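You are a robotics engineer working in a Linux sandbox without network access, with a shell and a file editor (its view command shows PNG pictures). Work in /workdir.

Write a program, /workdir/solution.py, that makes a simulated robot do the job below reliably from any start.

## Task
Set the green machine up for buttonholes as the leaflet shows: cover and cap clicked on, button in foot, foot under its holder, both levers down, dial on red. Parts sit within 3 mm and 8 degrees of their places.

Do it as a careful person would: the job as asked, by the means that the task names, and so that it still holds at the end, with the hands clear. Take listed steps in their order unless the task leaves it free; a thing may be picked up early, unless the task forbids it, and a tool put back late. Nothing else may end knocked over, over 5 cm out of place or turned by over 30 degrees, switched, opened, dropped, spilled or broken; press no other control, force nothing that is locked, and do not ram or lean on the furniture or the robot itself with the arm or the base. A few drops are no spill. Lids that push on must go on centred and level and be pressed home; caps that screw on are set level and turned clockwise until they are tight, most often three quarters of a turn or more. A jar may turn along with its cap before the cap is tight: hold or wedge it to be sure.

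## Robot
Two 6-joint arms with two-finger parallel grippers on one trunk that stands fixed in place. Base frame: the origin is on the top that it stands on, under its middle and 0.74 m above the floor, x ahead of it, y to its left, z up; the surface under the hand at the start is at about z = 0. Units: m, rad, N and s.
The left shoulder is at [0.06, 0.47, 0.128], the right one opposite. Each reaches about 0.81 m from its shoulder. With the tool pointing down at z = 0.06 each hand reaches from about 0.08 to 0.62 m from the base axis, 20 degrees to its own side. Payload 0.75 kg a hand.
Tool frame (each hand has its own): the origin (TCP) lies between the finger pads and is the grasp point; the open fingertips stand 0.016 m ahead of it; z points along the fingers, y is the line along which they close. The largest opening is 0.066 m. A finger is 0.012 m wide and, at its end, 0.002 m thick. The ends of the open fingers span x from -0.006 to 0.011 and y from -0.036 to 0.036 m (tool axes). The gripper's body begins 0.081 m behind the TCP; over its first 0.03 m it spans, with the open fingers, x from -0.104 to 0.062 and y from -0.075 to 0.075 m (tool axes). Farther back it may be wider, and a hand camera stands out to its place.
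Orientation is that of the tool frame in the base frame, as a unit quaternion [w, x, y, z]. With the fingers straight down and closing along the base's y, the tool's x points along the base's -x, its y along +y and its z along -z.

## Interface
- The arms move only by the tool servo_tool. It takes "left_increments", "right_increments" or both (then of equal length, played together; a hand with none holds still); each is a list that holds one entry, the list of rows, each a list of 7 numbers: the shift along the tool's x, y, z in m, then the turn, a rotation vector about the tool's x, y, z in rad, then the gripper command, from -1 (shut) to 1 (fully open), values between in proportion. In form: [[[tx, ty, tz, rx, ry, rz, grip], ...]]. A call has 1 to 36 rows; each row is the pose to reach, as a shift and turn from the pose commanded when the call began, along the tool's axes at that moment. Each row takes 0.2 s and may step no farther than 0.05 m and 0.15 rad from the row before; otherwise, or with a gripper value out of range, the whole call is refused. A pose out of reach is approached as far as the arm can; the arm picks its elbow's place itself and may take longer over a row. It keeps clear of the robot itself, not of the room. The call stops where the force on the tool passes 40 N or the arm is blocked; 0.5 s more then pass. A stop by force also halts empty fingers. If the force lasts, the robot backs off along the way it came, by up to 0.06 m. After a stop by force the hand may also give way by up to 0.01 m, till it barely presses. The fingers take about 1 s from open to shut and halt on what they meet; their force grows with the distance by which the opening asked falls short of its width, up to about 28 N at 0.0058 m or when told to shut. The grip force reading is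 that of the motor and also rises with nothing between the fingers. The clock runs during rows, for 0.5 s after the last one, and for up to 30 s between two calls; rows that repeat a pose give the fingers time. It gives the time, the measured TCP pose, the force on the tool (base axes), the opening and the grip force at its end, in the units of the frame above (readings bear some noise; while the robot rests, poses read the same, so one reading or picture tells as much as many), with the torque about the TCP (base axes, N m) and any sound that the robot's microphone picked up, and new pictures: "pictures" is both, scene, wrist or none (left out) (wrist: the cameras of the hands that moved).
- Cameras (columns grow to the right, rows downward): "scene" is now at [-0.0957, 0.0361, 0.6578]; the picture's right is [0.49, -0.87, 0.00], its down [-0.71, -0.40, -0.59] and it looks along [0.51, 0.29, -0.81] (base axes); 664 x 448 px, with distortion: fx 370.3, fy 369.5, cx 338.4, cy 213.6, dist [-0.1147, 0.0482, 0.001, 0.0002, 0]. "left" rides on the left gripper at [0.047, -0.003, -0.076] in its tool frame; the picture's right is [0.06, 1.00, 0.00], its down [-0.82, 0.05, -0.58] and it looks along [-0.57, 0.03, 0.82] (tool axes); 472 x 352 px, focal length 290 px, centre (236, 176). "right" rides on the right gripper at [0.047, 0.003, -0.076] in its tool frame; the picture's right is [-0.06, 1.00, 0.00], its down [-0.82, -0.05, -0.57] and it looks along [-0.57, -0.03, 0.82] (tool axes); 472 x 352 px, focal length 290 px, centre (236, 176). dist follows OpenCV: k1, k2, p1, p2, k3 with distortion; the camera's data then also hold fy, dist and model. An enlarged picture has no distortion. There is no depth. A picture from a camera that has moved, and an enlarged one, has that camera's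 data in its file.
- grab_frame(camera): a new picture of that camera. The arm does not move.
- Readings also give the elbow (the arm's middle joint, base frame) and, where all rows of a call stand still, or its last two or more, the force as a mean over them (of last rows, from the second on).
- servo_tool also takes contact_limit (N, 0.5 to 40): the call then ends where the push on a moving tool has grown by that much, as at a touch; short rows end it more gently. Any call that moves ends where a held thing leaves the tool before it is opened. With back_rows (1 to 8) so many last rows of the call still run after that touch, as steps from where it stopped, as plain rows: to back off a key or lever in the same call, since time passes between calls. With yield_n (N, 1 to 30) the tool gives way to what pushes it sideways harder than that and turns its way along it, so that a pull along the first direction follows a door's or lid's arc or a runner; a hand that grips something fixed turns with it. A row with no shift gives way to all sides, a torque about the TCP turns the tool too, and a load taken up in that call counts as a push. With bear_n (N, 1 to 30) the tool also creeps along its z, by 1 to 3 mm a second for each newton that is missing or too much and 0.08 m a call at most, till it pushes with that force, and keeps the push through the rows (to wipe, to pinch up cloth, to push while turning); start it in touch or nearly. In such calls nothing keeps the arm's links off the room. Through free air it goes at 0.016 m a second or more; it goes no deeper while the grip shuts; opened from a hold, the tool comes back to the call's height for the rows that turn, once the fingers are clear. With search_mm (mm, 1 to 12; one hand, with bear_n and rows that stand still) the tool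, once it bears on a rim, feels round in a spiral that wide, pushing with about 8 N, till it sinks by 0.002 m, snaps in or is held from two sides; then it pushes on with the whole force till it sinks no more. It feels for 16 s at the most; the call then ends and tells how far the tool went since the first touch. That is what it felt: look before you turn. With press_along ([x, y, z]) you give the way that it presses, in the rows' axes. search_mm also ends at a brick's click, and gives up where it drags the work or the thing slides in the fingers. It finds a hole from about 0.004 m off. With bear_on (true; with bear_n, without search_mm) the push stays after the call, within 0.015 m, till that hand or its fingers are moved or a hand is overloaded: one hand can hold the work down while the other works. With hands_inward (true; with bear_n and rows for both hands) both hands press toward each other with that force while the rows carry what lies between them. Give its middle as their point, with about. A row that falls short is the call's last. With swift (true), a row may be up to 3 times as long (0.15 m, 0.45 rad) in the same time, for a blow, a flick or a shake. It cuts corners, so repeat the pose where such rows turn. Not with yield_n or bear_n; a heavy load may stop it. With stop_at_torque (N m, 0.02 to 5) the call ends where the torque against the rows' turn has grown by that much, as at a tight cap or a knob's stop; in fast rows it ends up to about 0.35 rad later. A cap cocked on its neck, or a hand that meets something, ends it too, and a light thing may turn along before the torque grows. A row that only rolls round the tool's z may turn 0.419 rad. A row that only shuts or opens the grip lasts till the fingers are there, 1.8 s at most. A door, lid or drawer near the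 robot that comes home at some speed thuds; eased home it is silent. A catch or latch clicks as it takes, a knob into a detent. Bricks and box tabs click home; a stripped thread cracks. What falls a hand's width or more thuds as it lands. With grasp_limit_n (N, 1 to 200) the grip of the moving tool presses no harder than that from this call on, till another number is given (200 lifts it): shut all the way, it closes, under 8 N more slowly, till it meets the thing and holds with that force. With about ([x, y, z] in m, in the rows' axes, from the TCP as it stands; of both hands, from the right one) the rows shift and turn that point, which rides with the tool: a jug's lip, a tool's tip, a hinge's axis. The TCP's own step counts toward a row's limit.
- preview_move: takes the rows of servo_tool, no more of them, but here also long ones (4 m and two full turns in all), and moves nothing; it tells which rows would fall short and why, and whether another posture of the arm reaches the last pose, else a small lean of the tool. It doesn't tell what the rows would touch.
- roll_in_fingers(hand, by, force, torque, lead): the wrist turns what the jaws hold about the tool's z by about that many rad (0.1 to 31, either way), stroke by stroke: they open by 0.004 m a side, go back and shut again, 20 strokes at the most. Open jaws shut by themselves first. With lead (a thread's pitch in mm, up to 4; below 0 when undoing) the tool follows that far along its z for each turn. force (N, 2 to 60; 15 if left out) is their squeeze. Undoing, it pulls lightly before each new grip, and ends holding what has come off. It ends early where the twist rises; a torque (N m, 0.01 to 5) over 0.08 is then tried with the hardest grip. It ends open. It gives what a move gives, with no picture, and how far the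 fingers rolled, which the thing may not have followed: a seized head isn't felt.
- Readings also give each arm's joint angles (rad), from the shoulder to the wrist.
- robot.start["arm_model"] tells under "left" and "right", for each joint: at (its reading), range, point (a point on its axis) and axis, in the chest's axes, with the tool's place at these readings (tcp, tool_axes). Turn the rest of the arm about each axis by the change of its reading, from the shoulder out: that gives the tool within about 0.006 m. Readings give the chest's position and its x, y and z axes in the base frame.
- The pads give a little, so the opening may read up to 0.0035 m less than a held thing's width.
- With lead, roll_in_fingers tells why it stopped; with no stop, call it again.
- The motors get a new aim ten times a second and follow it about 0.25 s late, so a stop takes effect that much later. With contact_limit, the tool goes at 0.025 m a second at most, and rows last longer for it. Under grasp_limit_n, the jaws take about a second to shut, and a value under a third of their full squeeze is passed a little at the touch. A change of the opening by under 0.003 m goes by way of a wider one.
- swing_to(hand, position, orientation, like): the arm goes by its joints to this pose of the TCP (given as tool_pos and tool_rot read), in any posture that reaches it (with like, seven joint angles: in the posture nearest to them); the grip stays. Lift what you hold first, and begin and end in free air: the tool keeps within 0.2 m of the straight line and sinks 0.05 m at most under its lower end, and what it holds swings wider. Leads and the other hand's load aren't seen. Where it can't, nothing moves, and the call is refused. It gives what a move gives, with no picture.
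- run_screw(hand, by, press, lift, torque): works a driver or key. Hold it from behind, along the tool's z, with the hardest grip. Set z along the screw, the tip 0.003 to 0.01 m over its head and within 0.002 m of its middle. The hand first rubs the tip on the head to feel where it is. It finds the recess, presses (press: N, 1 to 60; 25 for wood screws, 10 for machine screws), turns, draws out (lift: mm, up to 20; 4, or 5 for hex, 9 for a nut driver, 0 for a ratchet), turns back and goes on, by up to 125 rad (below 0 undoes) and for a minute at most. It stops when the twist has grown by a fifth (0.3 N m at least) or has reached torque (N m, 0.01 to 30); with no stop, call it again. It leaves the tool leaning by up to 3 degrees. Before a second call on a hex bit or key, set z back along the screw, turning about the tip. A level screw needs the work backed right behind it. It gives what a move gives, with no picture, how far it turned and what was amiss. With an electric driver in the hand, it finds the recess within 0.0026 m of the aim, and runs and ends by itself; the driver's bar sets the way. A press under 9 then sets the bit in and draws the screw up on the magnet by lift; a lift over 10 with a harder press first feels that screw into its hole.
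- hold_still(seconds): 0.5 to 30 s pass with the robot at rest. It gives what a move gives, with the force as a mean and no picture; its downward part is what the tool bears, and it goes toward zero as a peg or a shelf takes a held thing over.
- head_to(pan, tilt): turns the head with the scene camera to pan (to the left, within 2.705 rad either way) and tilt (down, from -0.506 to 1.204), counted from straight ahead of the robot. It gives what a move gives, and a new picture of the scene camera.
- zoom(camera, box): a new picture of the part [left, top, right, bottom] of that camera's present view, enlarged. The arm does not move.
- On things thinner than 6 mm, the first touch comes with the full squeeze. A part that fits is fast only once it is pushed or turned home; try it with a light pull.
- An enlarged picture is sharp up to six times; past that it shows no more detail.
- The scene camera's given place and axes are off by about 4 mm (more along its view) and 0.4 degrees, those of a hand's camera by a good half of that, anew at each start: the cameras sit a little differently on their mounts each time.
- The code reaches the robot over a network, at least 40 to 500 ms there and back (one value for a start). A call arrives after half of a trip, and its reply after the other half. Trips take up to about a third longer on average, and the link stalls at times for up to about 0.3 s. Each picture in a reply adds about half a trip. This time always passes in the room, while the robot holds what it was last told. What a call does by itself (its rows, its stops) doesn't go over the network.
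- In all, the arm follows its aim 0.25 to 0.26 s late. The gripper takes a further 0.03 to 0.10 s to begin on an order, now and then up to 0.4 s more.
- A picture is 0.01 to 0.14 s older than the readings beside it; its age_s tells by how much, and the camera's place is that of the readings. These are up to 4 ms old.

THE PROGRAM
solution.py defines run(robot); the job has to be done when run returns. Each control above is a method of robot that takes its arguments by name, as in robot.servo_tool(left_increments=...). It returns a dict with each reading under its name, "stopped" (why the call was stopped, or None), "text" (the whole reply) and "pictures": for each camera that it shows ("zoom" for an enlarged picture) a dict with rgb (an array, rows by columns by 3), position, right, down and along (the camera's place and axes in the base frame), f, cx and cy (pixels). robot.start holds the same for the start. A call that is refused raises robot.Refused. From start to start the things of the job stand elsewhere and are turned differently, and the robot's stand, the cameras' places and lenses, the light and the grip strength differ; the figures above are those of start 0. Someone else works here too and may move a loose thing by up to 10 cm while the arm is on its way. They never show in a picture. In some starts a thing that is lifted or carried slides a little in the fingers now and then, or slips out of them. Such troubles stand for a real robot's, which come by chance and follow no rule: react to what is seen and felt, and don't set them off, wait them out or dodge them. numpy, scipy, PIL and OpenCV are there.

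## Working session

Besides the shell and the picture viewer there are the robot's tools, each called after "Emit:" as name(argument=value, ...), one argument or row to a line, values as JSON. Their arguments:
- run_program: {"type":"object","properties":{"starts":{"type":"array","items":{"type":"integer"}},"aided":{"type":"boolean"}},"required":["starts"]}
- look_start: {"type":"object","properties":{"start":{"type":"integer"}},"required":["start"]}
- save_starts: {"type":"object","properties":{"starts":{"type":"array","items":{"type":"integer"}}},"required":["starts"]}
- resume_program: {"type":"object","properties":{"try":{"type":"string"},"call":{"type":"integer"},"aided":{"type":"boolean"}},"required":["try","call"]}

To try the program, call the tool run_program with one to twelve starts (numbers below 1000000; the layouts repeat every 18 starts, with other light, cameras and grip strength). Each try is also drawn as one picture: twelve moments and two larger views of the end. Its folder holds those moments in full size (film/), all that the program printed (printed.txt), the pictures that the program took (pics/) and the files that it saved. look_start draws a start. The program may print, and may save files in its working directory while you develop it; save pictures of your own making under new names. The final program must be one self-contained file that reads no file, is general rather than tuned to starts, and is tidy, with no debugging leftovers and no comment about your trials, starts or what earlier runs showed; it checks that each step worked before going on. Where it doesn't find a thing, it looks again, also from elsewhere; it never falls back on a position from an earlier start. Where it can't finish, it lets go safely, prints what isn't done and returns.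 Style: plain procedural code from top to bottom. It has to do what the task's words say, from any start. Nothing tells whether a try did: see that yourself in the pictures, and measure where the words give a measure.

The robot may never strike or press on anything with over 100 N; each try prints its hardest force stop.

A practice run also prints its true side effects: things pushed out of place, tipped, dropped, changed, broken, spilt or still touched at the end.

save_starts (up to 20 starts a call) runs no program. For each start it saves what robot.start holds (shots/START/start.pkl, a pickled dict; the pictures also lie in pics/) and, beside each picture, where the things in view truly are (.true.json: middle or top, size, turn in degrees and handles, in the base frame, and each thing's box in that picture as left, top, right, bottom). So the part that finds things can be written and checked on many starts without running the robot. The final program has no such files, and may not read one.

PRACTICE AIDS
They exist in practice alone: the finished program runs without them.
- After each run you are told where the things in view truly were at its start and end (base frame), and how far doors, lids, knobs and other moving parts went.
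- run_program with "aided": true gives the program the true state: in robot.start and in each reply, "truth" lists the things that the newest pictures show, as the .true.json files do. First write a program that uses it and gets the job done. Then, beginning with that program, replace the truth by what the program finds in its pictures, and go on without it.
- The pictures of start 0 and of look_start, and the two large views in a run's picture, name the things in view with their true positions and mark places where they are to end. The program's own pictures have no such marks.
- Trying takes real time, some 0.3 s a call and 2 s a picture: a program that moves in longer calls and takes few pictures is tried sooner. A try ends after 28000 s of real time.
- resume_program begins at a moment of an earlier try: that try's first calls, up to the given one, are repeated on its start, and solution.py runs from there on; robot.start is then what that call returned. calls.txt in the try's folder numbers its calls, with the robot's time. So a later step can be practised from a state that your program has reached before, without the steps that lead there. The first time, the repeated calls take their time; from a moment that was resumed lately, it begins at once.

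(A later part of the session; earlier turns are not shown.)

Emit:
run_program(
  starts=[20,27,28,32,33,21,7,23,19,22,24,26],
  aided=true,
)

```text
start 20: the program ran to its end; ended at 1296 s after 679 calls; force stops 0; side effects: none; picture: runs/033_start20/film.png
truly, at the start (base frame, m): black bobbin basket middle [0.12, 0.209, 0.007], turned 71.0 degrees; plastic bobbin middle [0.24, 0.442, 0.006], turned -12.0 degrees; yellow buttonhole cam middle [0.232, 0.363, 0.008], turned 46.0 degrees; long spool spindle middle [0.383, 0.414, 0.045], turned 86.0 degrees; red felt washer middle [0.376, 0.283, 0.016], turned -93.0 degrees; silk reel middle [0.307, 0.212, 0.027], turned -157.0 degrees; grey sliding foot middle [0.243, 0.082, 0.005], turned -166.0 degrees; coat button middle [0.374, 0.222, 0.017], turned -93.0 degrees; smoked well cover middle [0.232, 0.231, 0.006], turned -158.0 degrees; reel cap middle [0.311, 0.266, 0.008], turned 102.0 degrees; green pattern dial middle [0.285, -0.162, 0.156], turned to -60.0 degrees (shut -60.0, open 60.0); red trip lever middle [0.383, 0.057, 0.132], slid to 0.0 (shut 0.0, open 0.036); small parts rest middle [0.376, 0.283, 0.01], turned -93.0 degrees; spare machine foot holder middle [0.353, 0.032, 0.114], slid to 0.0 (shut 0.0, open 0.009); buttonhole leaflet middle [0.571, 0.312, 0.133], turned -90.0 degrees; cream lifter lever middle [0.326, -0.038, 0.153], turned to 0.0 degrees (shut 0.0, open 55.0)
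truly, at the end (base frame, m): yellow buttonhole cam middle [0.349, -0.064, 0.245], turned -91.0 degrees; long spool spindle middle [0.351, -0.158, 0.269], turned -154.0 degrees; red felt washer middle [0.351, -0.159, 0.248], turned 103.0 degrees; silk reel middle [0.351, -0.159, 0.277], turned 54.0 degrees; grey sliding foot middle [0.376, 0.033, 0.077], turned -91.0 degrees; coat button middle [0.426, 0.031, 0.078], turned 134.0 degrees; smoked well cover middle [0.304, 0.031, 0.075], turned -90.0 degrees; reel cap middle [0.351, -0.158, 0.312], turned -49.0 degrees; green pattern dial middle [0.285, -0.162, 0.156], turned to 60.0 degrees (shut -60.0, open 60.0); small parts rest middle [0.376, 0.284, 0.01], turned -93.0 degrees; buttonhole leaflet middle [0.571, 0.312, 0.133], turned -90.0 degrees
truly, parts that move: green pattern dial turns from -60 (shut) to 60 (open) degrees: -60 at the start, -60 to 60 on the way, 60 at the end; red trip lever slides from 0 (shut) to 36 (open) mm: 0 at the start, 0 to 36 on the way, 36 at the end; spare machine foot holder slides from 0 (shut) to 9 (open) mm: 0 at the start, 0 to 9 on the way, 9 at the end; cream lifter lever turns from 0 (shut) to 55 (open) degrees: 0 at the start, 0 to 55 on the way, 55 at the end
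MOVED cam during bobbin t=158.1 from [232. 363.   8.] 46.0 to [200. 421.   8.] 46.0 tilt 0

start 27: the program ran to its end; ended at 1101 s after 589 calls; force stops 0; side effects: none; picture: runs/033_start27/film.png
truly, at the start (base frame, m): black bobbin basket middle [0.228, 0.374, 0.007], turned 93.0 degrees; plastic bobbin middle [0.154, 0.172, 0.006], turned 171.0 degrees; yellow buttonhole cam middle [0.383, 0.462, 0.008], turned -167.0 degrees; long spool spindle middle [0.166, 0.052, 0.045], turned -25.0 degrees; red felt washer middle [0.37, 0.306, 0.016], turned -103.0 degrees; silk reel middle [0.242, 0.059, 0.027], turned -65.0 degrees; grey sliding foot middle [0.233, 0.124, 0.005], turned 89.0 degrees; coat button middle [0.355, 0.245, 0.017], turned -103.0 degrees; smoked well cover middle [0.068, 0.303, 0.006], turned -87.0 degrees; reel cap middle [0.227, 0.192, 0.008], turned 13.0 degrees; green pattern dial middle [0.285, -0.162, 0.156], turned to -60.0 degrees (shut -60.0, open 60.0); red trip lever middle [0.383, 0.057, 0.132], slid to 0.0 (shut 0.0, open 0.036); small parts rest middle [0.37, 0.306, 0.01], turned -103.0 degrees; spare machine foot holder middle [0.353, 0.032, 0.114], slid to 0.0 (shut 0.0, open 0.009); buttonhole leaflet middle [0.555, 0.259, 0.133], turned -96.0 degrees; cream lifter lever middle [0.326, -0.038, 0.153], turned to 0.0 degrees (shut 0.0, open 55.0)
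truly, at the end (base frame, m): yellow buttonhole cam middle [0.349, -0.065, 0.245], turned -90.0 degrees; long spool spindle middle [0.351, -0.159, 0.269], turned -80.0 degrees; red felt washer middle [0.351, -0.159, 0.248], turned 90.0 degrees; silk reel middle [0.35, -0.159, 0.277], turned -21.0 degrees; grey sliding foot middle [0.377, 0.034, 0.077], turned -90.0 degrees; coat button middle [0.426, 0.032, 0.078], turned 144.0 degrees; smoked well cover middle [0.304, 0.032, 0.075], turned -90.0 degrees; reel cap middle [0.351, -0.159, 0.312], turned -45.0 degrees; green pattern dial middle [0.285, -0.162, 0.156], turned to 60.0 degrees (shut -60.0, open 60.0); small parts rest middle [0.37, 0.306, 0.01], turned -103.0 degrees; buttonhole leaflet middle [0.557, 0.258, 0.133], turned -95.0 degrees
truly, parts that move: green pattern dial turns from -60 (shut) to 60 (open) degrees: -60 at the start, -60 to 60 on the way, 60 at the end; red trip lever slides from 0 (shut) to 36 (open) mm: 0 at the start, 0 to 36 on the way, 36 at the end; spare machine foot holder slides from 0 (shut) to 9 (open) mm: 0 at the start, 0 to 9 on the way, 9 at the end; cream lifter lever turns from 0 (shut) to 55 (open) degrees: 0 at the start, 0 to 55 on the way, 55 at the end
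the cover does not sit right and is put on anew

start 28: the program ran to its end; ended at 1341 s after 640 calls; force stops 0; side effects: none; picture: runs/033_start28/film.png
truly, at the start (base frame, m): black bobbin basket middle [0.305, 0.224, 0.007], turned -138.0 degrees; plastic bobbin middle [0.25, 0.334, 0.006], turned 72.0 degrees; yellow buttonhole cam middle [0.204, 0.469, 0.008], turned 76.0 degrees; long spool spindle middle [0.353, 0.486, 0.045], turned 71.0 degrees; red felt washer middle [0.46, 0.355, 0.016], turned -75.0 degrees; silk reel middle [0.422, 0.495, 0.027], turned 53.0 degrees; grey sliding foot middle [0.259, 0.066, 0.005], turned -44.0 degrees; coat button middle [0.476, 0.295, 0.017], turned -75.0 degrees; smoked well cover middle [0.1, 0.188, 0.006], turned -8.0 degrees; reel cap middle [0.33, 0.303, 0.008], turned 81.0 degrees; green pattern dial middle [0.335, -0.112, 0.156], turned to -60.0 degrees (shut -60.0, open 60.0); small parts rest middle [0.46, 0.355, 0.01], turned -75.0 degrees; spare machine foot holder middle [0.403, 0.082, 0.114], slid to 0.0 (shut 0.0, open 0.009)
truly, at the end (base frame, m): black bobbin basket middle [0.354, 0.078, 0.062], turned -93.0 degrees; plastic bobbin middle [0.249, 0.36, 0.006], turned 91.0 degrees; yellow buttonhole cam middle [0.204, 0.469, 0.008], turned 76.0 degrees; long spool spindle middle [0.353, 0.486, 0.045], turned 71.0 degrees; red felt washer middle [0.46, 0.355, 0.016], turned -75.0 degrees; silk reel middle [0.422, 0.495, 0.027], turned 53.0 degrees; grey sliding foot middle [0.259, 0.066, 0.005], turned -44.0 degrees; coat button middle [0.476, 0.295, 0.017], turned -75.0 degrees; smoked well cover middle [0.1, 0.188, 0.006], turned -8.0 degrees; reel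 cap middle [0.33, 0.303, 0.008], turned 81.0 degrees; small parts rest middle [0.46, 0.355, 0.01], turned -75.0 degrees; green pattern dial middle [0.335, -0.112, 0.156], turned to -60.0 degrees (shut -60.0, open 60.0); buttonhole leaflet middle [0.628, 0.349, 0.133], turned -89.0 degrees
truly, parts that move: green pattern dial turns from -60 (shut) to 60 (open) degrees: -60 at the start, -60 to -60 on the way, -60 at the end; spare machine foot holder slides from 0 (shut) to 9 (open) mm: 0 at the start, 0 to 0 on the way, 0 at the end; red trip lever slides from 0 (shut) to 36 (open) mm: 0 at the start, 0 to 0 on the way, 0 at the end; cream lifter lever turns from 0 (shut) to 55 (open) degrees: 0 at the start, 0 to 0 on the way, 0 at the end
bobbin: the bobbin did not go on
bobbin: the bobbin did not go on
bobbin: the bobbin did not go on
bobbin: the bobbin did not go on
bobbin: the bobbin did not go on
bobbin: the bobbin did not go on
bobbin: the bobbin did not go on
Stopped: the step with the bobbin kept failing. Not done: bobbin, cover, cam, spindle, felt, reel, cap, foot, lifter, button, trip, dial.

start 32: the program ran to its end; ended at 1235 s after 650 calls; force stops 0; side effects: none; picture: runs/033_start32/film.png
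truly, at the start (base frame, m): black bobbin basket middle [0.229, 0.181, 0.007], turned 141.0 degrees; plastic bobbin middle [0.062, 0.262, 0.006], turned 52.0 degrees; yellow buttonhole cam middle [0.22, 0.333, 0.008], turned -65.0 degrees; long spool spindle middle [0.289, 0.226, 0.045], turned 24.0 degrees; red felt washer middle [0.414, 0.344, 0.016], turned -89.0 degrees; silk reel middle [0.251, 0.454, 0.027], turned 180.0 degrees; grey sliding foot middle [0.366, 0.161, 0.005], turned 90.0 degrees; coat button middle [0.415, 0.282, 0.017], turned -89.0 degrees; smoked well cover middle [0.121, 0.101, 0.006], turned 78.0 degrees; reel cap middle [0.033, 0.349, 0.008], turned -40.0 degrees; green pattern dial middle [0.285, -0.162, 0.156], turned to -60.0 degrees (shut -60.0, open 60.0); red trip lever middle [0.383, 0.057, 0.132], slid to 0.0 (shut 0.0, open 0.036); buttonhole leaflet middle [0.556, 0.297, 0.133], turned -89.0 degrees; small parts rest middle [0.414, 0.344, 0.01], turned -89.0 degrees; spare machine foot holder middle [0.353, 0.032, 0.114], slid to 0.0 (shut 0.0, open 0.009); cream lifter lever middle [0.326, -0.038, 0.153], turned to 0.0 degrees (shut 0.0, open 55.0)
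truly, at the end (base frame, m): yellow buttonhole cam middle [0.349, -0.064, 0.245], turned -91.0 degrees; long spool spindle middle [0.351, -0.158, 0.269], turned 166.0 degrees; red felt washer middle [0.351, -0.158, 0.248], turned 16.0 degrees; silk reel middle [0.351, -0.158, 0.277], turned 40.0 degrees; grey sliding foot middle [0.366, 0.161, 0.005], turned 90.0 degrees; coat button middle [0.415, 0.282, 0.017], turned -89.0 degrees; smoked well cover middle [0.304, 0.032, 0.075], turned -90.0 degrees; reel cap middle [0.033, 0.349, 0.008], turned -40.0 degrees; green pattern dial middle [0.285, -0.162, 0.156], turned to -60.0 degrees (shut -60.0, open 60.0); small parts rest middle [0.414, 0.344, 0.01], turned -89.0 degrees; buttonhole leaflet middle [0.556, 0.297, 0.133], turned -89.0 degrees
truly, parts that move: green pattern dial turns from -60 (shut) to 60 (open) degrees: -60 at the start, -60 to -60 on the way, -60 at the end; red trip lever slides from 0 (shut) to 36 (open) mm: 0 at the start, 0 to 0 on the way, 0 at the end; spare machine foot holder slides from 0 (shut) to 9 (open) mm: 0 at the start, 0 to 0 on the way, 0 at the end; cream lifter lever turns from 0 (shut) to 55 (open) degrees: 0 at the start, 0 to 0 on the way, 0 at the end
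the cover does not sit right and is put on anew
spindle: the spindle did not go on
cap: no room to take the cap
cap: no room to take the cap
cap: no room to take the cap
cap: no room to take the cap
cap: no room to take the cap
cap: no room to take the cap
cap: no room to take the cap
Stopped: the step with the cap kept failing. Not done: cap, foot, lifter, button, trip, dial.

start 33: the program ran to its end; ended at 1184 s after 608 calls; force stops 0; side effects: none; picture: runs/033_start33/film.png
truly, at the start (base frame, m): black bobbin basket middle [0.078, 0.281, 0.007], turned -56.0 degrees; plastic bobbin middle [0.175, 0.271, 0.006], turned -153.0 degrees; yellow buttonhole cam middle [0.371, 0.464, 0.008], turned -40.0 degrees; red felt washer middle [0.382, 0.299, 0.016], turned -73.0 degrees; silk reel middle [0.065, 0.344, 0.027], turned 111.0 degrees; grey sliding foot middle [0.247, 0.21, 0.005], turned -93.0 degrees; coat button middle [0.399, 0.24, 0.017], turned -73.0 degrees; smoked well cover middle [0.267, 0.456, 0.006], turned -67.0 degrees; reel cap middle [0.161, 0.092, 0.008], turned -25.0 degrees; green pattern dial middle [0.285, -0.162, 0.156], turned to -60.0 degrees (shut -60.0, open 60.0); small parts rest middle [0.382, 0.299, 0.01], turned -73.0 degrees; red trip lever middle [0.383, 0.057, 0.132], slid to 0.0 (shut 0.0, open 0.036); buttonhole leaflet middle [0.583, 0.304, 0.133], turned -90.0 degrees
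truly, at the end (base frame, m): yellow buttonhole cam middle [0.349, -0.064, 0.245], turned -90.0 degrees; long spool spindle middle [0.378, -0.347, 0.009], turned -77.0 degrees; red felt washer middle [0.355, -0.164, 0.238], turned 131.0 degrees; silk reel middle [0.371, -0.123, 0.251], turned -40.0 degrees; grey sliding foot middle [0.247, 0.21, 0.005], turned -93.0 degrees; coat button middle [0.399, 0.24, 0.017], turned -73.0 degrees; smoked well cover middle [0.304, 0.031, 0.075], turned -90.0 degrees; reel cap middle [0.161, 0.092, 0.008], turned -25.0 degrees; green pattern dial middle [0.285, -0.162, 0.156], turned to -60.0 degrees (shut -60.0, open 60.0); small parts rest middle [0.382, 0.299, 0.01], turned -73.0 degrees; buttonhole leaflet middle [0.583, 0.304, 0.133], turned -90.0 degrees
truly, parts that move: green pattern dial turns from -60 (shut) to 60 (open) degrees: -60 at the start, -60 to -60 on the way, -60 at the end; red trip lever slides from 0 (shut) to 36 (open) mm: 0 at the start, 0 to 0 on the way, 0 at the end; spare machine foot holder slides from 0 (shut) to 9 (open) mm: 0 at the start, 0 to 0 on the way, 0 at the end; cream lifter lever turns from 0 (shut) to 55 (open) degrees: 0 at the start, 0 to 0 on the way, 0 at the end
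the reel does not sit right and is put on anew
the reel does not sit right and is put on anew
reel: the reel is not where it was
reel: the reel was not found
reel: the reel was not found
reel: the reel was not found
reel: the reel was not found
reel: the reel was not found
reel: the reel was not found
Stopped: the step with the reel kept failing. Not done: reel, cap, foot, lifter, button, trip, dial.

start 21: the program ran to its end; ended at 1234 s after 649 calls; force stops 0; side effects: none; picture: runs/033_start21/film.png
truly, at the start (base frame, m): black bobbin basket middle [0.241, 0.406, 0.007], turned -58.0 degrees; plastic bobbin middle [0.148, 0.307, 0.006], turned 166.0 degrees; yellow buttonhole cam middle [0.257, 0.253, 0.008], turned -4.0 degrees; long spool spindle middle [0.156, 0.217, 0.047], turned 9.0 degrees; red felt washer middle [0.375, 0.34, 0.016], turned -87.0 degrees; silk reel middle [0.238, 0.325, 0.027], turned 42.0 degrees; grey sliding foot middle [0.213, 0.093, 0.005], turned 109.0 degrees; coat button middle [0.378, 0.278, 0.017], turned -87.0 degrees; smoked well cover middle [0.142, 0.197, 0.006], turned -123.0 degrees; reel cap middle [0.24, 0.166, 0.008], turned 98.0 degrees; green pattern dial middle [0.285, -0.162, 0.156], turned to -60.0 degrees (shut -60.0, open 60.0); small parts rest middle [0.375, 0.34, 0.01], turned -87.0 degrees; red trip lever middle [0.383, 0.057, 0.132], slid to 0.0 (shut 0.0, open 0.036); buttonhole leaflet middle [0.533, 0.247, 0.133], turned -86.0 degrees; spare machine foot holder middle [0.353, 0.032, 0.114], slid to 0.0 (shut 0.0, open 0.009)
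truly, at the end (base frame, m): yellow buttonhole cam middle [0.349, -0.065, 0.245], turned -90.0 degrees; long spool spindle middle [0.351, -0.159, 0.269], turned 176.0 degrees; silk reel middle [0.352, -0.159, 0.277], turned -108.0 degrees; grey sliding foot middle [0.377, 0.034, 0.077], turned -89.0 degrees; coat button middle [0.427, 0.033, 0.078], turned 155.0 degrees; smoked well cover middle [0.304, 0.032, 0.075], turned -90.0 degrees; reel cap middle [0.351, -0.159, 0.312], turned 85.0 degrees; green pattern dial middle [0.285, -0.162, 0.156], turned to 60.0 degrees (shut -60.0, open 60.0); small parts rest middle [0.375, 0.34, 0.01], turned -87.0 degrees; buttonhole leaflet middle [0.533, 0.247, 0.133], turned -86.0 degrees
truly, parts that move: green pattern dial turns from -60 (shut) to 60 (open) degrees: -60 at the start, -60 to 60 on the way, 60 at the end; red trip lever slides from 0 (shut) to 36 (open) mm: 0 at the start, 0 to 36 on the way, 36 at the end; spare machine foot holder slides from 0 (shut) to 9 (open) mm: 0 at the start, 0 to 9 on the way, 9 at the end; cream lifter lever turns from 0 (shut) to 55 (open) degrees: 0 at the start, 0 to 55 on the way, 54.9 at the end

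start 7: the program ran to its end; ended at 912 s after 429 calls; force stops 0; side effects: none; picture: runs/033_start7/film.png
truly, at the start (base frame, m): black bobbin basket middle [0.254, 0.312, 0.007], turned -179.0 degrees; plastic bobbin middle [0.306, 0.263, 0.006], turned -78.0 degrees; yellow buttonhole cam middle [0.383, 0.157, 0.008], turned 98.0 degrees; long spool spindle middle [0.426, 0.471, 0.045], turned -62.0 degrees; red felt washer middle [0.382, 0.317, 0.016], turned -90.0 degrees; silk reel middle [0.153, 0.047, 0.027], turned -66.0 degrees; grey sliding foot middle [0.231, 0.144, 0.005], turned 27.0 degrees; coat button middle [0.382, 0.254, 0.017], turned -90.0 degrees; smoked well cover middle [0.153, 0.3, 0.006], turned 78.0 degrees; reel cap middle [0.438, 0.246, 0.008], turned -98.0 degrees; green pattern dial middle [0.285, -0.162, 0.156], turned to -60.0 degrees (shut -60.0, open 60.0); small parts rest middle [0.382, 0.317, 0.01], turned -90.0 degrees; red trip lever middle [0.383, 0.057, 0.132], slid to 0.0 (shut 0.0, open 0.036); buttonhole leaflet middle [0.576, 0.294, 0.133], turned -91.0 degrees
truly, at the end (base frame, m): yellow buttonhole cam middle [0.349, -0.065, 0.245], turned -89.0 degrees; long spool spindle middle [0.514, -0.2, 0.009], turned 112.0 degrees; red felt washer middle [0.382, 0.317, 0.016], turned -90.0 degrees; silk reel middle [0.153, 0.047, 0.027], turned -66.0 degrees; grey sliding foot middle [0.231, 0.144, 0.005], turned 27.0 degrees; coat button middle [0.382, 0.254, 0.017], turned -90.0 degrees; smoked well cover middle [0.304, 0.031, 0.075], turned -90.0 degrees; reel cap middle [0.438, 0.246, 0.008], turned -98.0 degrees; green pattern dial middle [0.285, -0.162, 0.156], turned to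 -60.0 degrees (shut -60.0, open 60.0); small parts rest middle [0.382, 0.317, 0.01], turned -90.0 degrees; buttonhole leaflet middle [0.576, 0.294, 0.133], turned -91.0 degrees
truly, parts that move: green pattern dial turns from -60 (shut) to 60 (open) degrees: -60 at the start, -60 to -60 on the way, -60 at the end; red trip lever slides from 0 (shut) to 36 (open) mm: 0 at the start, 0 to 0 on the way, 0 at the end; spare machine foot holder slides from 0 (shut) to 9 (open) mm: 0 at the start, 0 to 0 on the way, 0 at the end; cream lifter lever turns from 0 (shut) to 55 (open) degrees: 0 at the start, 0 to 0 on the way, 0 at the end
cam: the cam slipped out of the fingers
the spindle does not sit right and is put on anew
spindle: the spindle is not where it was
spindle: the spindle is not where it was
spindle: the spindle is not where it was
spindle: the spindle is not where it was
spindle: the spindle is not where it was
spindle: the spindle is not where it was
spindle: the spindle is not where it was
Stopped: the step with the spindle kept failing. Not done: spindle, felt, reel, cap, foot, lifter, button, trip, dial.

start 23: the program ran to its end; ended at 1267 s after 666 calls; force stops 0; side effects: none; picture: runs/033_start23/film.png
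truly, at the start (base frame, m): black bobbin basket middle [0.221, 0.449, 0.007], turned 30.0 degrees; plastic bobbin middle [0.396, 0.292, 0.006], turned -3.0 degrees; yellow buttonhole cam middle [0.451, 0.206, 0.008], turned 123.0 degrees; long spool spindle middle [0.156, 0.309, 0.045], turned -55.0 degrees; red felt washer middle [0.396, 0.41, 0.016], turned -99.0 degrees; silk reel middle [0.244, 0.326, 0.027], turned 147.0 degrees; grey sliding foot middle [0.319, 0.23, 0.005], turned 4.0 degrees; coat button middle [0.386, 0.349, 0.017], turned -99.0 degrees; smoked well cover middle [0.092, 0.079, 0.006], turned -34.0 degrees; reel cap middle [0.098, 0.312, 0.008], turned -91.0 degrees; green pattern dial middle [0.335, -0.112, 0.156], turned to -60.0 degrees (shut -60.0, open 60.0); spare machine foot holder middle [0.403, 0.082, 0.114], slid to 0.0 (shut 0.0, open 0.009); small parts rest middle [0.396, 0.41, 0.01], turned -99.0 degrees; cream lifter lever middle [0.376, 0.012, 0.153], turned to 0.0 degrees (shut 0.0, open 55.0)
truly, at the end (base frame, m): yellow buttonhole cam middle [0.399, -0.015, 0.245], turned -88.0 degrees; long spool spindle middle [0.401, -0.109, 0.269], turned 138.0 degrees; silk reel middle [0.401, -0.109, 0.277], turned -122.0 degrees; grey sliding foot middle [0.427, 0.084, 0.077], turned -89.0 degrees; coat button middle [0.476, 0.082, 0.078], turned 5.0 degrees; smoked well cover middle [0.354, 0.081, 0.075], turned -90.0 degrees; reel cap middle [0.401, -0.109, 0.312], turned 60.0 degrees; small parts rest middle [0.396, 0.41, 0.01], turned -99.0 degrees; green pattern dial middle [0.335, -0.112, 0.156], turned to 60.0 degrees (shut -60.0, open 60.0); buttonhole leaflet middle [0.609, 0.354, 0.133], turned -89.0 degrees
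truly, parts that move: green pattern dial turns from -60 (shut) to 60 (open) degrees: -60 at the start, -60 to 60 on the way, 60 at the end; spare machine foot holder slides from 0 (shut) to 9 (open) mm: 0 at the start, 0 to 9 on the way, 9 at the end; cream lifter lever turns from 0 (shut) to 55 (open) degrees: 0 at the start, 0 to 55 on the way, 55 at the end; red trip lever slides from 0 (shut) to 36 (open) mm: 0 at the start, 0 to 36 on the way, 36 at the end

start 19: the program ran to its end; ended at 1309 s after 585 calls; force stops 0; side effects: none; picture: runs/033_start19/film.png
truly, at the start (base frame, m): black bobbin basket middle [0.193, 0.361, 0.007], turned 178.0 degrees; plastic bobbin middle [0.31, 0.367, 0.006], turned -82.0 degrees; yellow buttonhole cam middle [0.302, 0.254, 0.008], turned 43.0 degrees; long spool spindle middle [0.18, 0.309, 0.045], turned -79.0 degrees; red felt washer middle [0.41, 0.329, 0.016], turned -81.0 degrees; silk reel middle [0.373, 0.181, 0.027], turned 33.0 degrees; grey sliding foot middle [0.155, 0.071, 0.005], turned 171.0 degrees; coat button middle [0.419, 0.268, 0.017], turned -81.0 degrees; smoked well cover middle [0.258, 0.126, 0.006], turned -71.0 degrees; reel cap middle [0.122, 0.206, 0.008], turned -179.0 degrees; green pattern dial middle [0.285, -0.162, 0.156], turned to -60.0 degrees (shut -60.0, open 60.0); red trip lever middle [0.383, 0.057, 0.132], slid to 0.0 (shut 0.0, open 0.036); small parts rest middle [0.41, 0.329, 0.01], turned -81.0 degrees; spare machine foot holder middle [0.353, 0.032, 0.114], slid to 0.0 (shut 0.0, open 0.009); buttonhole leaflet middle [0.559, 0.307, 0.133], turned -91.0 degrees; cream lifter lever middle [0.326, -0.038, 0.153], turned to 0.0 degrees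 (shut 0.0, open 55.0)
truly, at the end (base frame, m): yellow buttonhole cam middle [0.349, -0.064, 0.245], turned -88.0 degrees; long spool spindle middle [0.351, -0.159, 0.269], turned 101.0 degrees; red felt washer middle [0.352, -0.159, 0.248], turned 40.0 degrees; silk reel middle [0.352, -0.159, 0.277], turned -132.0 degrees; grey sliding foot middle [0.376, 0.034, 0.077], turned -90.0 degrees; coat button middle [0.426, 0.032, 0.077], turned 137.0 degrees; smoked well cover middle [0.304, 0.031, 0.076], turned -90.0 degrees; reel cap middle [0.351, -0.159, 0.312], turned 135.0 degrees; green pattern dial middle [0.285, -0.162, 0.156], turned to 60.0 degrees (shut -60.0, open 60.0); small parts rest middle [0.41, 0.329, 0.01], turned -81.0 degrees; buttonhole leaflet middle [0.559, 0.307, 0.133], turned -91.0 degrees
truly, parts that move: green pattern dial turns from -60 (shut) to 60 (open) degrees: -60 at the start, -60 to 60 on the way, 60 at the end; red trip lever slides from 0 (shut) to 36 (open) mm: 0 at the start, 0 to 36 on the way, 36 at the end; spare machine foot holder slides from 0 (shut) to 9 (open) mm: 0 at the start, 0 to 9 on the way, 8.9 at the end; cream lifter lever turns from 0 (shut) to 55 (open) degrees: 0 at the start, 0 to 55 on the way, 54.4 at the end

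start 22: the program ran to its end; ended at 1326 s after 618 calls; force stops 0; side effects: none; picture: runs/033_start22/film.png
truly, at the start (base frame, m): black bobbin basket middle [0.351, 0.389, 0.007], turned 94.0 degrees; plastic bobbin middle [0.208, 0.095, 0.006], turned 12.0 degrees; yellow buttonhole cam middle [0.421, 0.472, 0.008], turned -145.0 degrees; long spool spindle middle [0.201, 0.527, 0.045], turned 4.0 degrees; red felt washer middle [0.448, 0.299, 0.016], turned -100.0 degrees; silk reel middle [0.338, 0.496, 0.027], turned -87.0 degrees; grey sliding foot middle [0.301, 0.239, 0.005], turned 29.0 degrees; coat button middle [0.437, 0.238, 0.017], turned -100.0 degrees; smoked well cover middle [0.08, 0.176, 0.006], turned 14.0 degrees; reel cap middle [0.162, 0.249, 0.008], turned -55.0 degrees; green pattern dial middle [0.335, -0.112, 0.156], turned to -60.0 degrees (shut -60.0, open 60.0); red trip lever middle [0.433, 0.107, 0.132], slid to 0.0 (shut 0.0, open 0.036); spare machine foot holder middle [0.403, 0.082, 0.114], slid to 0.0 (shut 0.0, open 0.009); cream lifter lever middle [0.376, 0.012, 0.153], turned to 0.0 degrees (shut 0.0, open 55.0); small parts rest middle [0.448, 0.299, 0.01], turned -100.0 degrees
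truly, at the end (base frame, m): yellow buttonhole cam middle [0.399, -0.015, 0.245], turned -89.0 degrees; long spool spindle middle [0.401, -0.109, 0.269], turned 139.0 degrees; red felt washer middle [0.401, -0.109, 0.248], turned 37.0 degrees; silk reel middle [0.401, -0.109, 0.277], turned 46.0 degrees; grey sliding foot middle [0.427, 0.084, 0.077], turned -90.0 degrees; coat button middle [0.477, 0.083, 0.077], turned 150.0 degrees; smoked well cover middle [0.354, 0.081, 0.076], turned -90.0 degrees; reel cap middle [0.401, -0.109, 0.312], turned 89.0 degrees; green pattern dial middle [0.335, -0.112, 0.156], turned to 60.0 degrees (shut -60.0, open 60.0); small parts rest middle [0.448, 0.299, 0.01], turned -100.0 degrees; buttonhole leaflet middle [0.621, 0.362, 0.133], turned -90.0 degrees
truly, parts that move: green pattern dial turns from -60 (shut) to 60 (open) degrees: -60 at the start, -60 to 60 on the way, 60 at the end; red trip lever slides from 0 (shut) to 36 (open) mm: 0 at the start, 0 to 36 on the way, 36 at the end; spare machine foot holder slides from 0 (shut) to 9 (open) mm: 0 at the start, 0 to 9 on the way, 8.9 at the end; cream lifter lever turns from 0 (shut) to 55 (open) degrees: 0 at the start, 0 to 55 on the way, 54.4 at the end

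start 24: the program ran to its end; ended at 1180 s after 582 calls; force stops 0; side effects: none; picture: runs/033_start24/film.png
truly, at the start (base frame, m): black bobbin basket middle [0.155, 0.236, 0.007], turned 9.0 degrees; plastic bobbin middle [0.489, 0.465, 0.006], turned 74.0 degrees; yellow buttonhole cam middle [0.142, -0.008, 0.008], turned 85.0 degrees; long spool spindle middle [0.079, 0.225, 0.045], turned -59.0 degrees; red felt washer middle [0.348, 0.307, 0.016], turned -72.0 degrees; silk reel middle [0.197, 0.341, 0.027], turned -117.0 degrees; grey sliding foot middle [0.26, 0.185, 0.005], turned -89.0 degrees; coat button middle [0.367, 0.248, 0.017], turned -72.0 degrees; smoked well cover middle [0.104, 0.158, 0.006], turned 23.0 degrees; reel cap middle [0.033, 0.298, 0.008], turned -163.0 degrees; green pattern dial middle [0.285, -0.162, 0.156], turned to -60.0 degrees (shut -60.0, open 60.0); small parts rest middle [0.348, 0.307, 0.01], turned -72.0 degrees; red trip lever middle [0.383, 0.057, 0.132], slid to 0.0 (shut 0.0, open 0.036); spare machine foot holder middle [0.353, 0.032, 0.114], slid to 0.0 (shut 0.0, open 0.009); buttonhole leaflet middle [0.543, 0.193, 0.133], turned -84.0 degrees; cream lifter lever middle [0.326, -0.038, 0.153], turned to 0.0 degrees (shut 0.0, open 55.0)
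truly, at the end (base frame, m): yellow buttonhole cam middle [0.349, -0.065, 0.245], turned -91.0 degrees; long spool spindle middle [0.351, -0.158, 0.269], turned -135.0 degrees; red felt washer middle [0.351, -0.159, 0.248], turned 132.0 degrees; silk reel middle [0.352, -0.159, 0.277], turned 79.0 degrees; grey sliding foot middle [0.377, 0.034, 0.077], turned -91.0 degrees; coat button middle [0.426, 0.03, 0.078], turned 146.0 degrees; smoked well cover middle [0.304, 0.032, 0.075], turned -90.0 degrees; reel cap middle [0.351, -0.158, 0.312], turned -33.0 degrees; green pattern dial middle [0.285, -0.162, 0.156], turned to 60.0 degrees (shut -60.0, open 60.0); small parts rest middle [0.348, 0.307, 0.01], turned -72.0 degrees
truly, parts that move: green pattern dial turns from -60 (shut) to 60 (open) degrees: -60 at the start, -60 to 60 on the way, 60 at the end; red trip lever slides from 0 (shut) to 36 (open) mm: 0 at the start, 0 to 36 on the way, 36 at the end; spare machine foot holder slides from 0 (shut) to 9 (open) mm: 0 at the start, 0 to 9 on the way, 9 at the end; cream lifter lever turns from 0 (shut) to 55 (open) degrees: 0 at the start, 0 to 55 on the way, 55 at the end
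the cover does not sit right and is put on anew

start 26: the program ran to its end; ended at 1910 s after 921 calls; force stops 0; side effects: none; picture: runs/033_start26/film.png
truly, at the start (base frame, m): black bobbin basket middle [0.331, 0.191, 0.007], turned -93.0 degrees; plastic bobbin middle [0.286, 0.357, 0.006], turned -153.0 degrees; yellow buttonhole cam middle [0.251, 0.474, 0.008], turned 10.0 degrees; long spool spindle middle [0.203, 0.274, 0.045], turned 114.0 degrees; red felt washer middle [0.365, 0.32, 0.016], turned -96.0 degrees; silk reel middle [0.395, 0.129, 0.027], turned -137.0 degrees; grey sliding foot middle [0.213, 0.114, 0.005], turned -72.0 degrees; coat button middle [0.358, 0.258, 0.017], turned -96.0 degrees; smoked well cover middle [0.281, 0.28, 0.006], turned 84.0 degrees; reel cap middle [0.165, 0.342, 0.008], turned -1.0 degrees; green pattern dial middle [0.285, -0.162, 0.156], turned to -60.0 degrees (shut -60.0, open 60.0); red trip lever middle [0.383, 0.057, 0.132], slid to 0.0 (shut 0.0, open 0.036); small parts rest middle [0.365, 0.32, 0.01], turned -96.0 degrees; spare machine foot holder middle [0.353, 0.032, 0.114], slid to 0.0 (shut 0.0, open 0.009); buttonhole leaflet middle [0.56, 0.292, 0.133], turned -87.0 degrees; cream lifter lever middle [0.326, -0.038, 0.153], turned to 0.0 degrees (shut 0.0, open 55.0)
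truly, at the end (base frame, m): yellow buttonhole cam middle [0.349, -0.064, 0.245], turned -91.0 degrees; long spool spindle middle [0.351, -0.159, 0.269], turned -45.0 degrees; red felt washer middle [0.351, -0.159, 0.248], turned -161.0 degrees; silk reel middle [0.351, -0.159, 0.277], turned -1.0 degrees; grey sliding foot middle [0.376, 0.034, 0.077], turned -90.0 degrees; coat button middle [0.426, 0.033, 0.077], turned 141.0 degrees; smoked well cover middle [0.304, 0.031, 0.076], turned -90.0 degrees; reel cap middle [0.351, -0.159, 0.312], turned -163.0 degrees; green pattern dial middle [0.285, -0.162, 0.156], turned to 59.4 degrees (shut -60.0, open 60.0); small parts rest middle [0.365, 0.32, 0.01], turned -97.0 degrees; buttonhole leaflet middle [0.56, 0.292, 0.133], turned -87.0 degrees
truly, parts that move: green pattern dial turns from -60 (shut) to 60 (open) degrees: -60 at the start, -60 to 60 on the way, 59.4 at the end; red trip lever slides from 0 (shut) to 36 (open) mm: 0 at the start, 0 to 36 on the way, 36 at the end; spare machine foot holder slides from 0 (shut) to 9 (open) mm: 0 at the start, 0 to 9 on the way, 8.9 at the end; cream lifter lever turns from 0 (shut) to 55 (open) degrees: 0 at the start, 0 to 55 on the way, 54.3 at the end
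dial: the dial did not reach its end
dial: the dial did not reach its end
dial: the dial did not reach its end
dial: the dial did not reach its end
dial: the dial did not reach its end
dial: the dial did not reach its end
dial: the dial did not reach its end
Stopped: the step with the dial kept failing. Not done: dial.
```

```bash
cd /workdir/runs; awk '/== basket/,/== bobbin.*attempt 1/' 033_start28/detail.txt | cut -c1-190 | head -90; head -20 033_start28/detail.txt | cut -c1-200
```

```text
== basket call 19 attempt 0
  #4 sight basket 0.79 tool [-0.3 -0.4  0.4] 0.1 at [306.4 232.9   0. ] -48 truth [304.2 228.6] z0 yaw-48 tilt0
  #5 sight basket 0.75 tool [-0.1 -0.   0.2] 0.0 at [306.7 232.6   0. ] -47 truth [304.2 228.6] z0 yaw-48 tilt0
  #6 feel 0.70 gap 33.6 d [-0.6 -0.1  0.1] [ 0.   0.  -0.2] at [307.  234.1  29.6] yaw-47 tilt0.2 truth [304.2 230.6] z30 yaw-48 tilt0
  took basket ('left', False) lean -12
  #7 feel 0.81 gap 33.6 d [-0.   0.1  0. ] [0.1 0.6 0.2] at [220.4 210.3  31.1] yaw-0 tilt0.4 truth [219.2 201.6] z33 yaw-1 tilt1
  over [219.1 210.9   6. ] tilt 0.3
  down [217.7 212.5  -1.4] tilt 1.1
  release [217.7 212.5  -1.4] tilt 1.1
  #8 sight basket 0.78 tool [ 0.4 -0.8  1.2] 0.2 at [217.3 212.1   0. ] -0 truth [215.2 204.6] z0 yaw0 tilt0
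  #9 sight basket 0.74 tool [ 1.5 -1.5  2.2] 0.7 at [216.4 212.2   0. ] 2 truth [215.2 204.6] z0 yaw0 tilt0
  #10 sight basket 0.77 tool [0.1 0.4 0.2] 0.1 at [216.6 211.2   0. ] 1 truth [215.2 204.6] z0 yaw0 tilt0
  CLOSE basket True [39.0, 47.7, 33.3]
  #11 feel 0.83 gap 33.3 d [-1.3  0.1  2.3] [ 0.  -0.7  0. ] at [220.1 212.8  28. ] yaw2 tilt0.1 truth [219.2 205.6] z30 yaw0 tilt1
  took basket ('left', True) lean -35
  #12 feel 0.77 gap 33.3 d [-0.4 -0.1  0.6] [ 0.  -0.2  0. ] at [334.1  85.7  97.9] yaw-0 tilt0.8 truth [334.2  75.6] z100 yaw-2 tilt1
  #12 sight machine 0.82 tool [-1.  -6.4  1.8] 1.7 
  #13 feel 0.78 gap 33.3 d [-0.1  0.   0.2] [-0. -0.  0.] at [353.4  87.2  62.5] yaw-0 tilt0.3 truth [354.2  84.6] z63 yaw0 tilt1
  #13 sight machine 0.80 tool [0.5 0.4 0.2] 0.2 
  over [ 0.1 -0.1 10.6] tilt 0.4
  down [0.6 1.2 1.3] tilt 1.4
  release [0.6 1.2 1.3] tilt 1.4
  #14 sight machine 0.77 tool [-0.3 -0.2 -0.1] 0.1 
  #14 seat basket mets [0.77, 0.68] [-0.4 -0.3 -0.6] [ 0.  -0.1  1.3] seat [353.   86.7  55.5] truth [353.2  83.6] z55 yaw1 tilt0
== bobbin call 87 attempt 0
  #15 sight bobbin 0.74 tool [-2.9 -0.3  0.1] 0.4 at [252.6 338.    0. ] 158 truth [249.2 338.6] z0 yaw162 tilt0
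  #16 sight bobbin 0.71 tool [0.  0.1 0. ] 0.0 at [252.5 337.7   0. ] 104 truth [249.2 338.6] z0 yaw162 tilt0
  #17 feel 0.67 gap 19.2 d [-0.2 -0.1  0.2] [-0.4 -0.1  0.5] at [253.1 338.   30.3] yaw104 tilt0.9 truth [250.2 338.6] z31 yaw162 tilt1
  took bobbin ('left', True) lean -35
  #18 feel 0.65 gap 19.2 d [ 0.3 -0.1 -0.3] [ 0.1  0.2 -0.1] at [337.4  86.7  95.2] yaw-43 tilt0.6 truth [339.2  84.6] z94 yaw14 tilt1
  #18 sight machine 0.75 tool [ 1.1 -1.   1. ] 0.6 
  #19 feel 0.59 gap 19.2 d [-0.3  0.1  0.2] [-0.1 -0.1  0.1] at [353.1  87.8  71.4] yaw-44 tilt0.3 truth [354.2  86.6] z70 yaw14 tilt2
  #19 sight machine 0.75 tool [0.3 0.2 0.4] 0.2 
  over [ 0.2 -0.5 13.9] tilt 0.4
  down [ 0.7 -0.9 12.7] tilt 0.3
  stirred [ 1.2 -1.1 13.1] tilt 0.5
  #20 feel 0.59 gap 19.2 d [ 0.  0. -0.] [-0.1  0.   0.1] at [352.8  86.5  72.6] yaw-44 tilt0.2 truth [353.2  85.6] z70 yaw14 tilt2
  #20 sight machine 0.77 tool [ 0.1 -0.2 -0. ] 0.1 
  over [-0.1 -0.4 15.6] tilt 0.2
  down [ 2.9 -2.6 13.3] tilt 0.6
  stirred [ 1.7 -1.5 13.3] tilt 1.2
  #21 feel 0.59 gap 19.2 d [ 0.  0. -0.] [-0.1 -0.   0.1] at [353.3  86.7  73.1] yaw-44 tilt0.1 truth [354.2  86.6] z71 yaw14 tilt2
  #21 sight machine 0.76 tool [-0.   0.3 -0.2] 0.1 
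  over [ 0.3 -0.7 18.4] tilt 0.3
  down [-0.1 -0.4 12.7] tilt 1.3
  stirred [ 1.  -1.8 12.9] tilt 0.8
  #22 feel 0.59 gap 19.2 d [ 0. -0. -0.] [-0.1  0.   0.1] at [353.7  86.7  72.5] yaw-44 tilt0.3 truth [354.2  85.6] z70 yaw14 tilt2
  #22 sight machine 0.76 tool [-0.3 -0.2  0.1] 0.0 
  over [ 0.5 -0.2 15.6] tilt 0.3
  down [ 1.   0.  12.7] tilt 0.3
  stirred [ 0.9 -1.6 13. ] tilt 0.4
PRINT bobbin: the bobbin did not go on
== bobbin call 146 attempt 1
mount left 0.5 [0. 0. 0.]
mount right 0.5 [0. 0. 0.]
machine [353.   86.7   0. ] [ 0.   0.  -0.2] offs [ 0.8 -4.6]
  find [('cam', [202.0, 474.0, 0.0]), ('bobbin', [248.0, 339.0, 0.0]), ('reel', [422.0, 503.0, 0.0]), ('button', [477.0, 303.0, 14.0]), ('felt', [472.0, 369.0, 0.0]), ('foot', [260.0, 69.0, 0.0]), ('b
  #0 sight machine 0.78 tool [  9.4 -11.4 -15.5] 4.5 
  #1 sight machine 0.72 tool [1.2 4.7 4.7] 2.3 
  #2 sight machine 0.72 tool [1.  7.2 3.8] 0.6 
  #3 sight machine 0.78 tool [-4.9  6.3  0.3] 2.5 
== basket call 19 attempt 0
  #4 sight basket 0.79 tool [-0.3 -0.4  0.4] 0.1 at [306.4 232.9   0. ] -48 truth [304.2 228.6] z0 yaw-48 tilt0
  #5 sight basket 0.75 tool [-0.1 -0.   0.2] 0.0 at [306.7 232.6   0. ] -47 truth [304.2 228.6] z0 yaw-48 tilt0
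  #6 feel 0.70 gap 33.6 d [-0.6 -0.1  0.1] [ 0.   0.  -0.2] at [307.  234.1  29.6] yaw-47 tilt0.2 truth [304.2 230.6] z30 yaw-48 tilt0
  took basket ('left', False) lean -12
  #7 feel 0.81 gap 33.6 d [-0.   0.1  0. ] [0.1 0.6 0.2] at [220.4 210.3  31.1] yaw-0 tilt0.4 truth [219.2 201.6] z33 yaw-1 tilt1
  over [219.1 210.9   6. ] tilt 0.3
  down [217.7 212.5  -1.4] tilt 1.1
  release [217.7 212.5  -1.4] tilt 1.1
  #8 sight basket 0.78 tool [ 0.4 -0.8  1.2] 0.2 at [217.3 212.1   0. ] -0 truth [215.2 204.6] z0 yaw0 tilt0
  #9 sight basket 0.74 tool [ 1.5 -1.5  2.2] 0.7 at [216.4 212.2   0. ] 2 truth [215.2 204.6] z0 yaw0 tilt0
  #10 sight basket 0.77 tool [0.1 0.4 0.2] 0.1 at [216.6 211.2   0. ] 1 truth [215.2 204.6] z0 yaw0 tilt0
```

```bash
cd /workdir/runs; awk '/== cam/,/== spindle.*attempt 2/' 033_start7/detail.txt | cut -c1-190
```

```text
== cam call 138 attempt 0
  #22 sight cam 0.79 tool [-0.9 -0.6 -1.2] 0.2 at [383.8 165.8   0. ] -173 truth [382.9 164.2] z0 yaw-172 tilt0
  #23 sight cam 0.71 tool [-0.   0.   0.1] 0.0 at [383.8 165.9   0. ] -173 truth [382.9 164.2] z0 yaw-172 tilt0
  #24 feel 0.75 gap 34.6 d [ 0.3  1.5 -0.8] [-0.1 -0.2 -0.1] at [385.8 165.5  31.6] yaw-173 tilt0.6 truth [385.9 164.2] z31 yaw-172 tilt1
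  took cam ('left', False) lean 0
  #25 feel 0.79 gap 34.6 d [0.1 0.  0. ] [0.1 0.6 0.2] at [279.  210.2  30.1] yaw-45 tilt0.7 truth [281.9 208.2] z30 yaw-44 tilt0
  over [280.8 210.5   5.7] tilt 0.0
  down [280.  212.2  -0.1] tilt 0.8
  release [280.  212.2  -0.1] tilt 0.8
  #26 sight cam 0.82 tool [-0.   0.4 -0.3] 0.1 at [279.4 211.9   0. ] -46 truth [282.9 209.2] z0 yaw-44 tilt0
  #27 sight cam 0.66 tool [-0.2  0.4 -0. ] 0.1 at [279.6 211.2   0. ] -45 truth [282.9 209.2] z0 yaw-44 tilt0
  #28 sight cam 0.64 tool [-0.  -0.1  0.2] 0.0 at [279.9 211.4   0. ] -45 truth [282.9 209.2] z0 yaw-44 tilt0
    ! 370.3 stopped in row 5 (left hand): the held thing left the tool; the commanded pose is now the measured one
PRINT cam: the cam slipped out of the fingers
== cam call 181 attempt 1
  find [('cam', [281.0, 213.0, 0.0])]
  #29 sight cam 0.71 tool [ 1.2 -0.7 -0.2] 0.3 at [278.5 215.4   0. ] -43 truth [279.9 214.2] z0 yaw-43 tilt0
  #30 sight cam 0.67 tool [ 0.  -0.1 -0. ] 0.0 at [278.6 215.7   0. ] -44 truth [279.9 214.2] z0 yaw-43 tilt0
  #31 feel 0.74 gap 34.8 d [ 0.4  1.3 -0.4] [-0.   0.1  0.1] at [276.9 217.2  30.6] yaw-43 tilt0.5 truth [277.9 216.2] z29 yaw-43 tilt1
  took cam ('left', True) lean -35
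  #32 feel 0.72 gap 34.4 d [-0.2 -0.  -0.1] [-0.1 -0.6 -0. ] at [347.7  -3.1 266.2] yaw-1 tilt0.6 truth [349.9  -2.8] z264 yaw0 tilt1
  #32 sight machine 0.90 tool [ 1.5  0.6 -0.7] 0.2 
  #33 feel 0.68 gap 34.4 d [0.  0.  0.2] [-0.1  0.2  0.1] at [348.  -57.2 247.4] yaw-1 tilt0.2 truth [347.9 -57.8] z246 yaw0 tilt1
  #33 sight machine 0.00 tool [0. 0. 0.] 0.0 
  over [ 0.2  0.2 12.2] tilt 0.4
  down [ 1.2 -0.1  3.9] tilt 1.2
  release [1.2 0.3 1.4] tilt 0.7
  #34 sight machine 0.51 tool [-0.1  0.1  0. ] 0.0 
  #34 seat cam mets [0.51, 0.7] [0.6 0.3 0.2] [-0.2 -0.2  0.3] seat [347.8 -57.3 236.8] truth [348.9 -57.8] z237 yaw1 tilt0
== spindle call 221 attempt 0
  #35 sight spindle 0.78 tool [ 1.4 -0.6 -0.3] 0.3 at [426.  477.8   0. ] 0 truth [425.9 478.2] z0 yaw28 tilt0
  #36 sight spindle 0.63 tool [-0.   0.1 -0.1] 0.1 at [425.8 477.9   0. ] 0 truth [425.9 478.2] z0 yaw28 tilt0
  #37 feel 0.78 gap 24.5 d [ 0.   1.5 -0.6] [-0.   1.3 -0. ] at [423.  477.8  30.5] yaw0 tilt1.2 truth [423.9 478.2] z31 yaw28 tilt0
  took spindle ('left', False) lean -12
  #38 feel 0.59 gap 24.5 d [-0.3 -0.5  0.7] [ 0.2 -0.7  0. ] at [188.7 -30.   30.5] yaw30 tilt0.8 truth [187.9 -31.8] z31 yaw59 tilt1
  over [191.8 -31.9   7.5] tilt 0.4
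  down [190.2 -29.5  -1.3] tilt 0.4
  release [190.2 -29.5  -1.3] tilt 0.4
  #39 sight spindle 0.74 tool [ 0.1 -0.3  0.5] 0.3 at [189.7 -28.9   0. ] 30 truth [188.9 -30.8] z0 yaw59 tilt0
  #40 sight spindle 0.88 tool [1.  0.2 0.9] 0.1 at [188.8 -29.    0. ] 30 truth [188.9 -30.8] z0 yaw59 tilt0
  #41 sight spindle 0.57 tool [-0.1  0.  -0.3] 0.1 at [188.7 -28.9   0. ] 30 truth [188.9 -30.8] z0 yaw59 tilt0
  #42 feel 0.67 gap 24.5 d [-0.2 -1.7 -0.1] [-0.2 -0.5  0.1] at [190.6 -24.6  39.1] yaw30 tilt1.8 truth [190.9 -27.8] z39 yaw59 tilt1
  took spindle ('right', True) lean -25
  #43 feel 0.53 gap 24.5 d [-20.2  -0.5  43.3] [ 0.5  0.5 -0. ] at [ 308.3 -159.   208.1] yaw120 tilt0.3 truth [ 308.9 -163.8] z255 yaw148 tilt1
  #43 sight machine 0.65 tool [-0.5 -4.  -0.6] 0.6 
  #44 feel 0.40 gap 24.5 d [-0.1 -0.3 -0.1] [-0.1  0.  -0. ] at [ 346.4 -149.8  241. ] yaw119 tilt0.2 truth [ 347.9 -150.8] z289 yaw148 tilt1
  #44 sight machine 0.81 tool [-0.3 -0.  -0.1] 0.1 
  over [-0.4 -0.6 17.7] tilt 0.6
  down [2.  1.6 2.9] tilt 1.9
  release [-0.  -0.1 -2.5] tilt 0.2
    ! 556.0 heard: thud
  #45 sight machine 0.67 tool [0.2 0.1 0. ] 0.1 
  #45 seat spindle mets [0.67, 0.55, 0.51] [ 0.3  2.9 -0.1] [-2.5  0.5  0. ] seat [ 348.6 -151.2  224. ] truth [ 513.9 -192.8] z-11 yaw-158 tilt99
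PRINT the spindle does not sit right and is put on anew
  #46 sight machine 0.63 tool [ 0.2  0.  -0. ] 0.1 
  #46 seat spindle mets [0.63, 0.4, 0.43] None seat [ 345.8 -152.3  223.9] truth [ 513.9 -192.8] z-11 yaw-158 tilt99
PRINT spindle: the spindle is not where it was
== spindle call 285 attempt 1
  find [('spindle', None)]
  #47 sight machine 0.00 tool [0. 0. 0.] 0.0 
  find [('spindle', None)]
  #48 sight machine 0.77 tool [-1.1 -0.3  0.5] 0.4 
  find [('spindle', None)]
  #49 sight machine 0.00 tool [0. 0. 0.] 0.0 
  find [('spindle', None)]
  #50 sight machine 0.76 tool [-0.6  0.9  0.3] 0.3 
  find [('spindle', None)]
  #51 sight machine 0.89 tool [ 0.6  0.4 -0.1] 0.2 
  find [('spindle', None)]
  #52 sight machine 0.00 tool [0. 0. 0.] 0.0 
  find [('spindle', None)]
  find [('spindle', [489.0, 486.0, 0.0])]
  #53 sight spindle 0.37 tool [0. 0. 0.] 0.0 at [488.5 486.5   0. ] 0 truth [ 513.9 -192.8] z-11 yaw-158 tilt99
  find [('spindle', [489.0, 486.0, 0.0])]
  #53 sight spindle 0.37 tool [0. 0. 0.] 0.0 at [488.5 486.5   0. ] 0 truth [ 513.9 -192.8] z-11 yaw-158 tilt99
  find [('spindle', [489.0, 486.0, 0.0])]
PRINT spindle: the spindle is not where it was
== spindle call 306 attempt 2
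```

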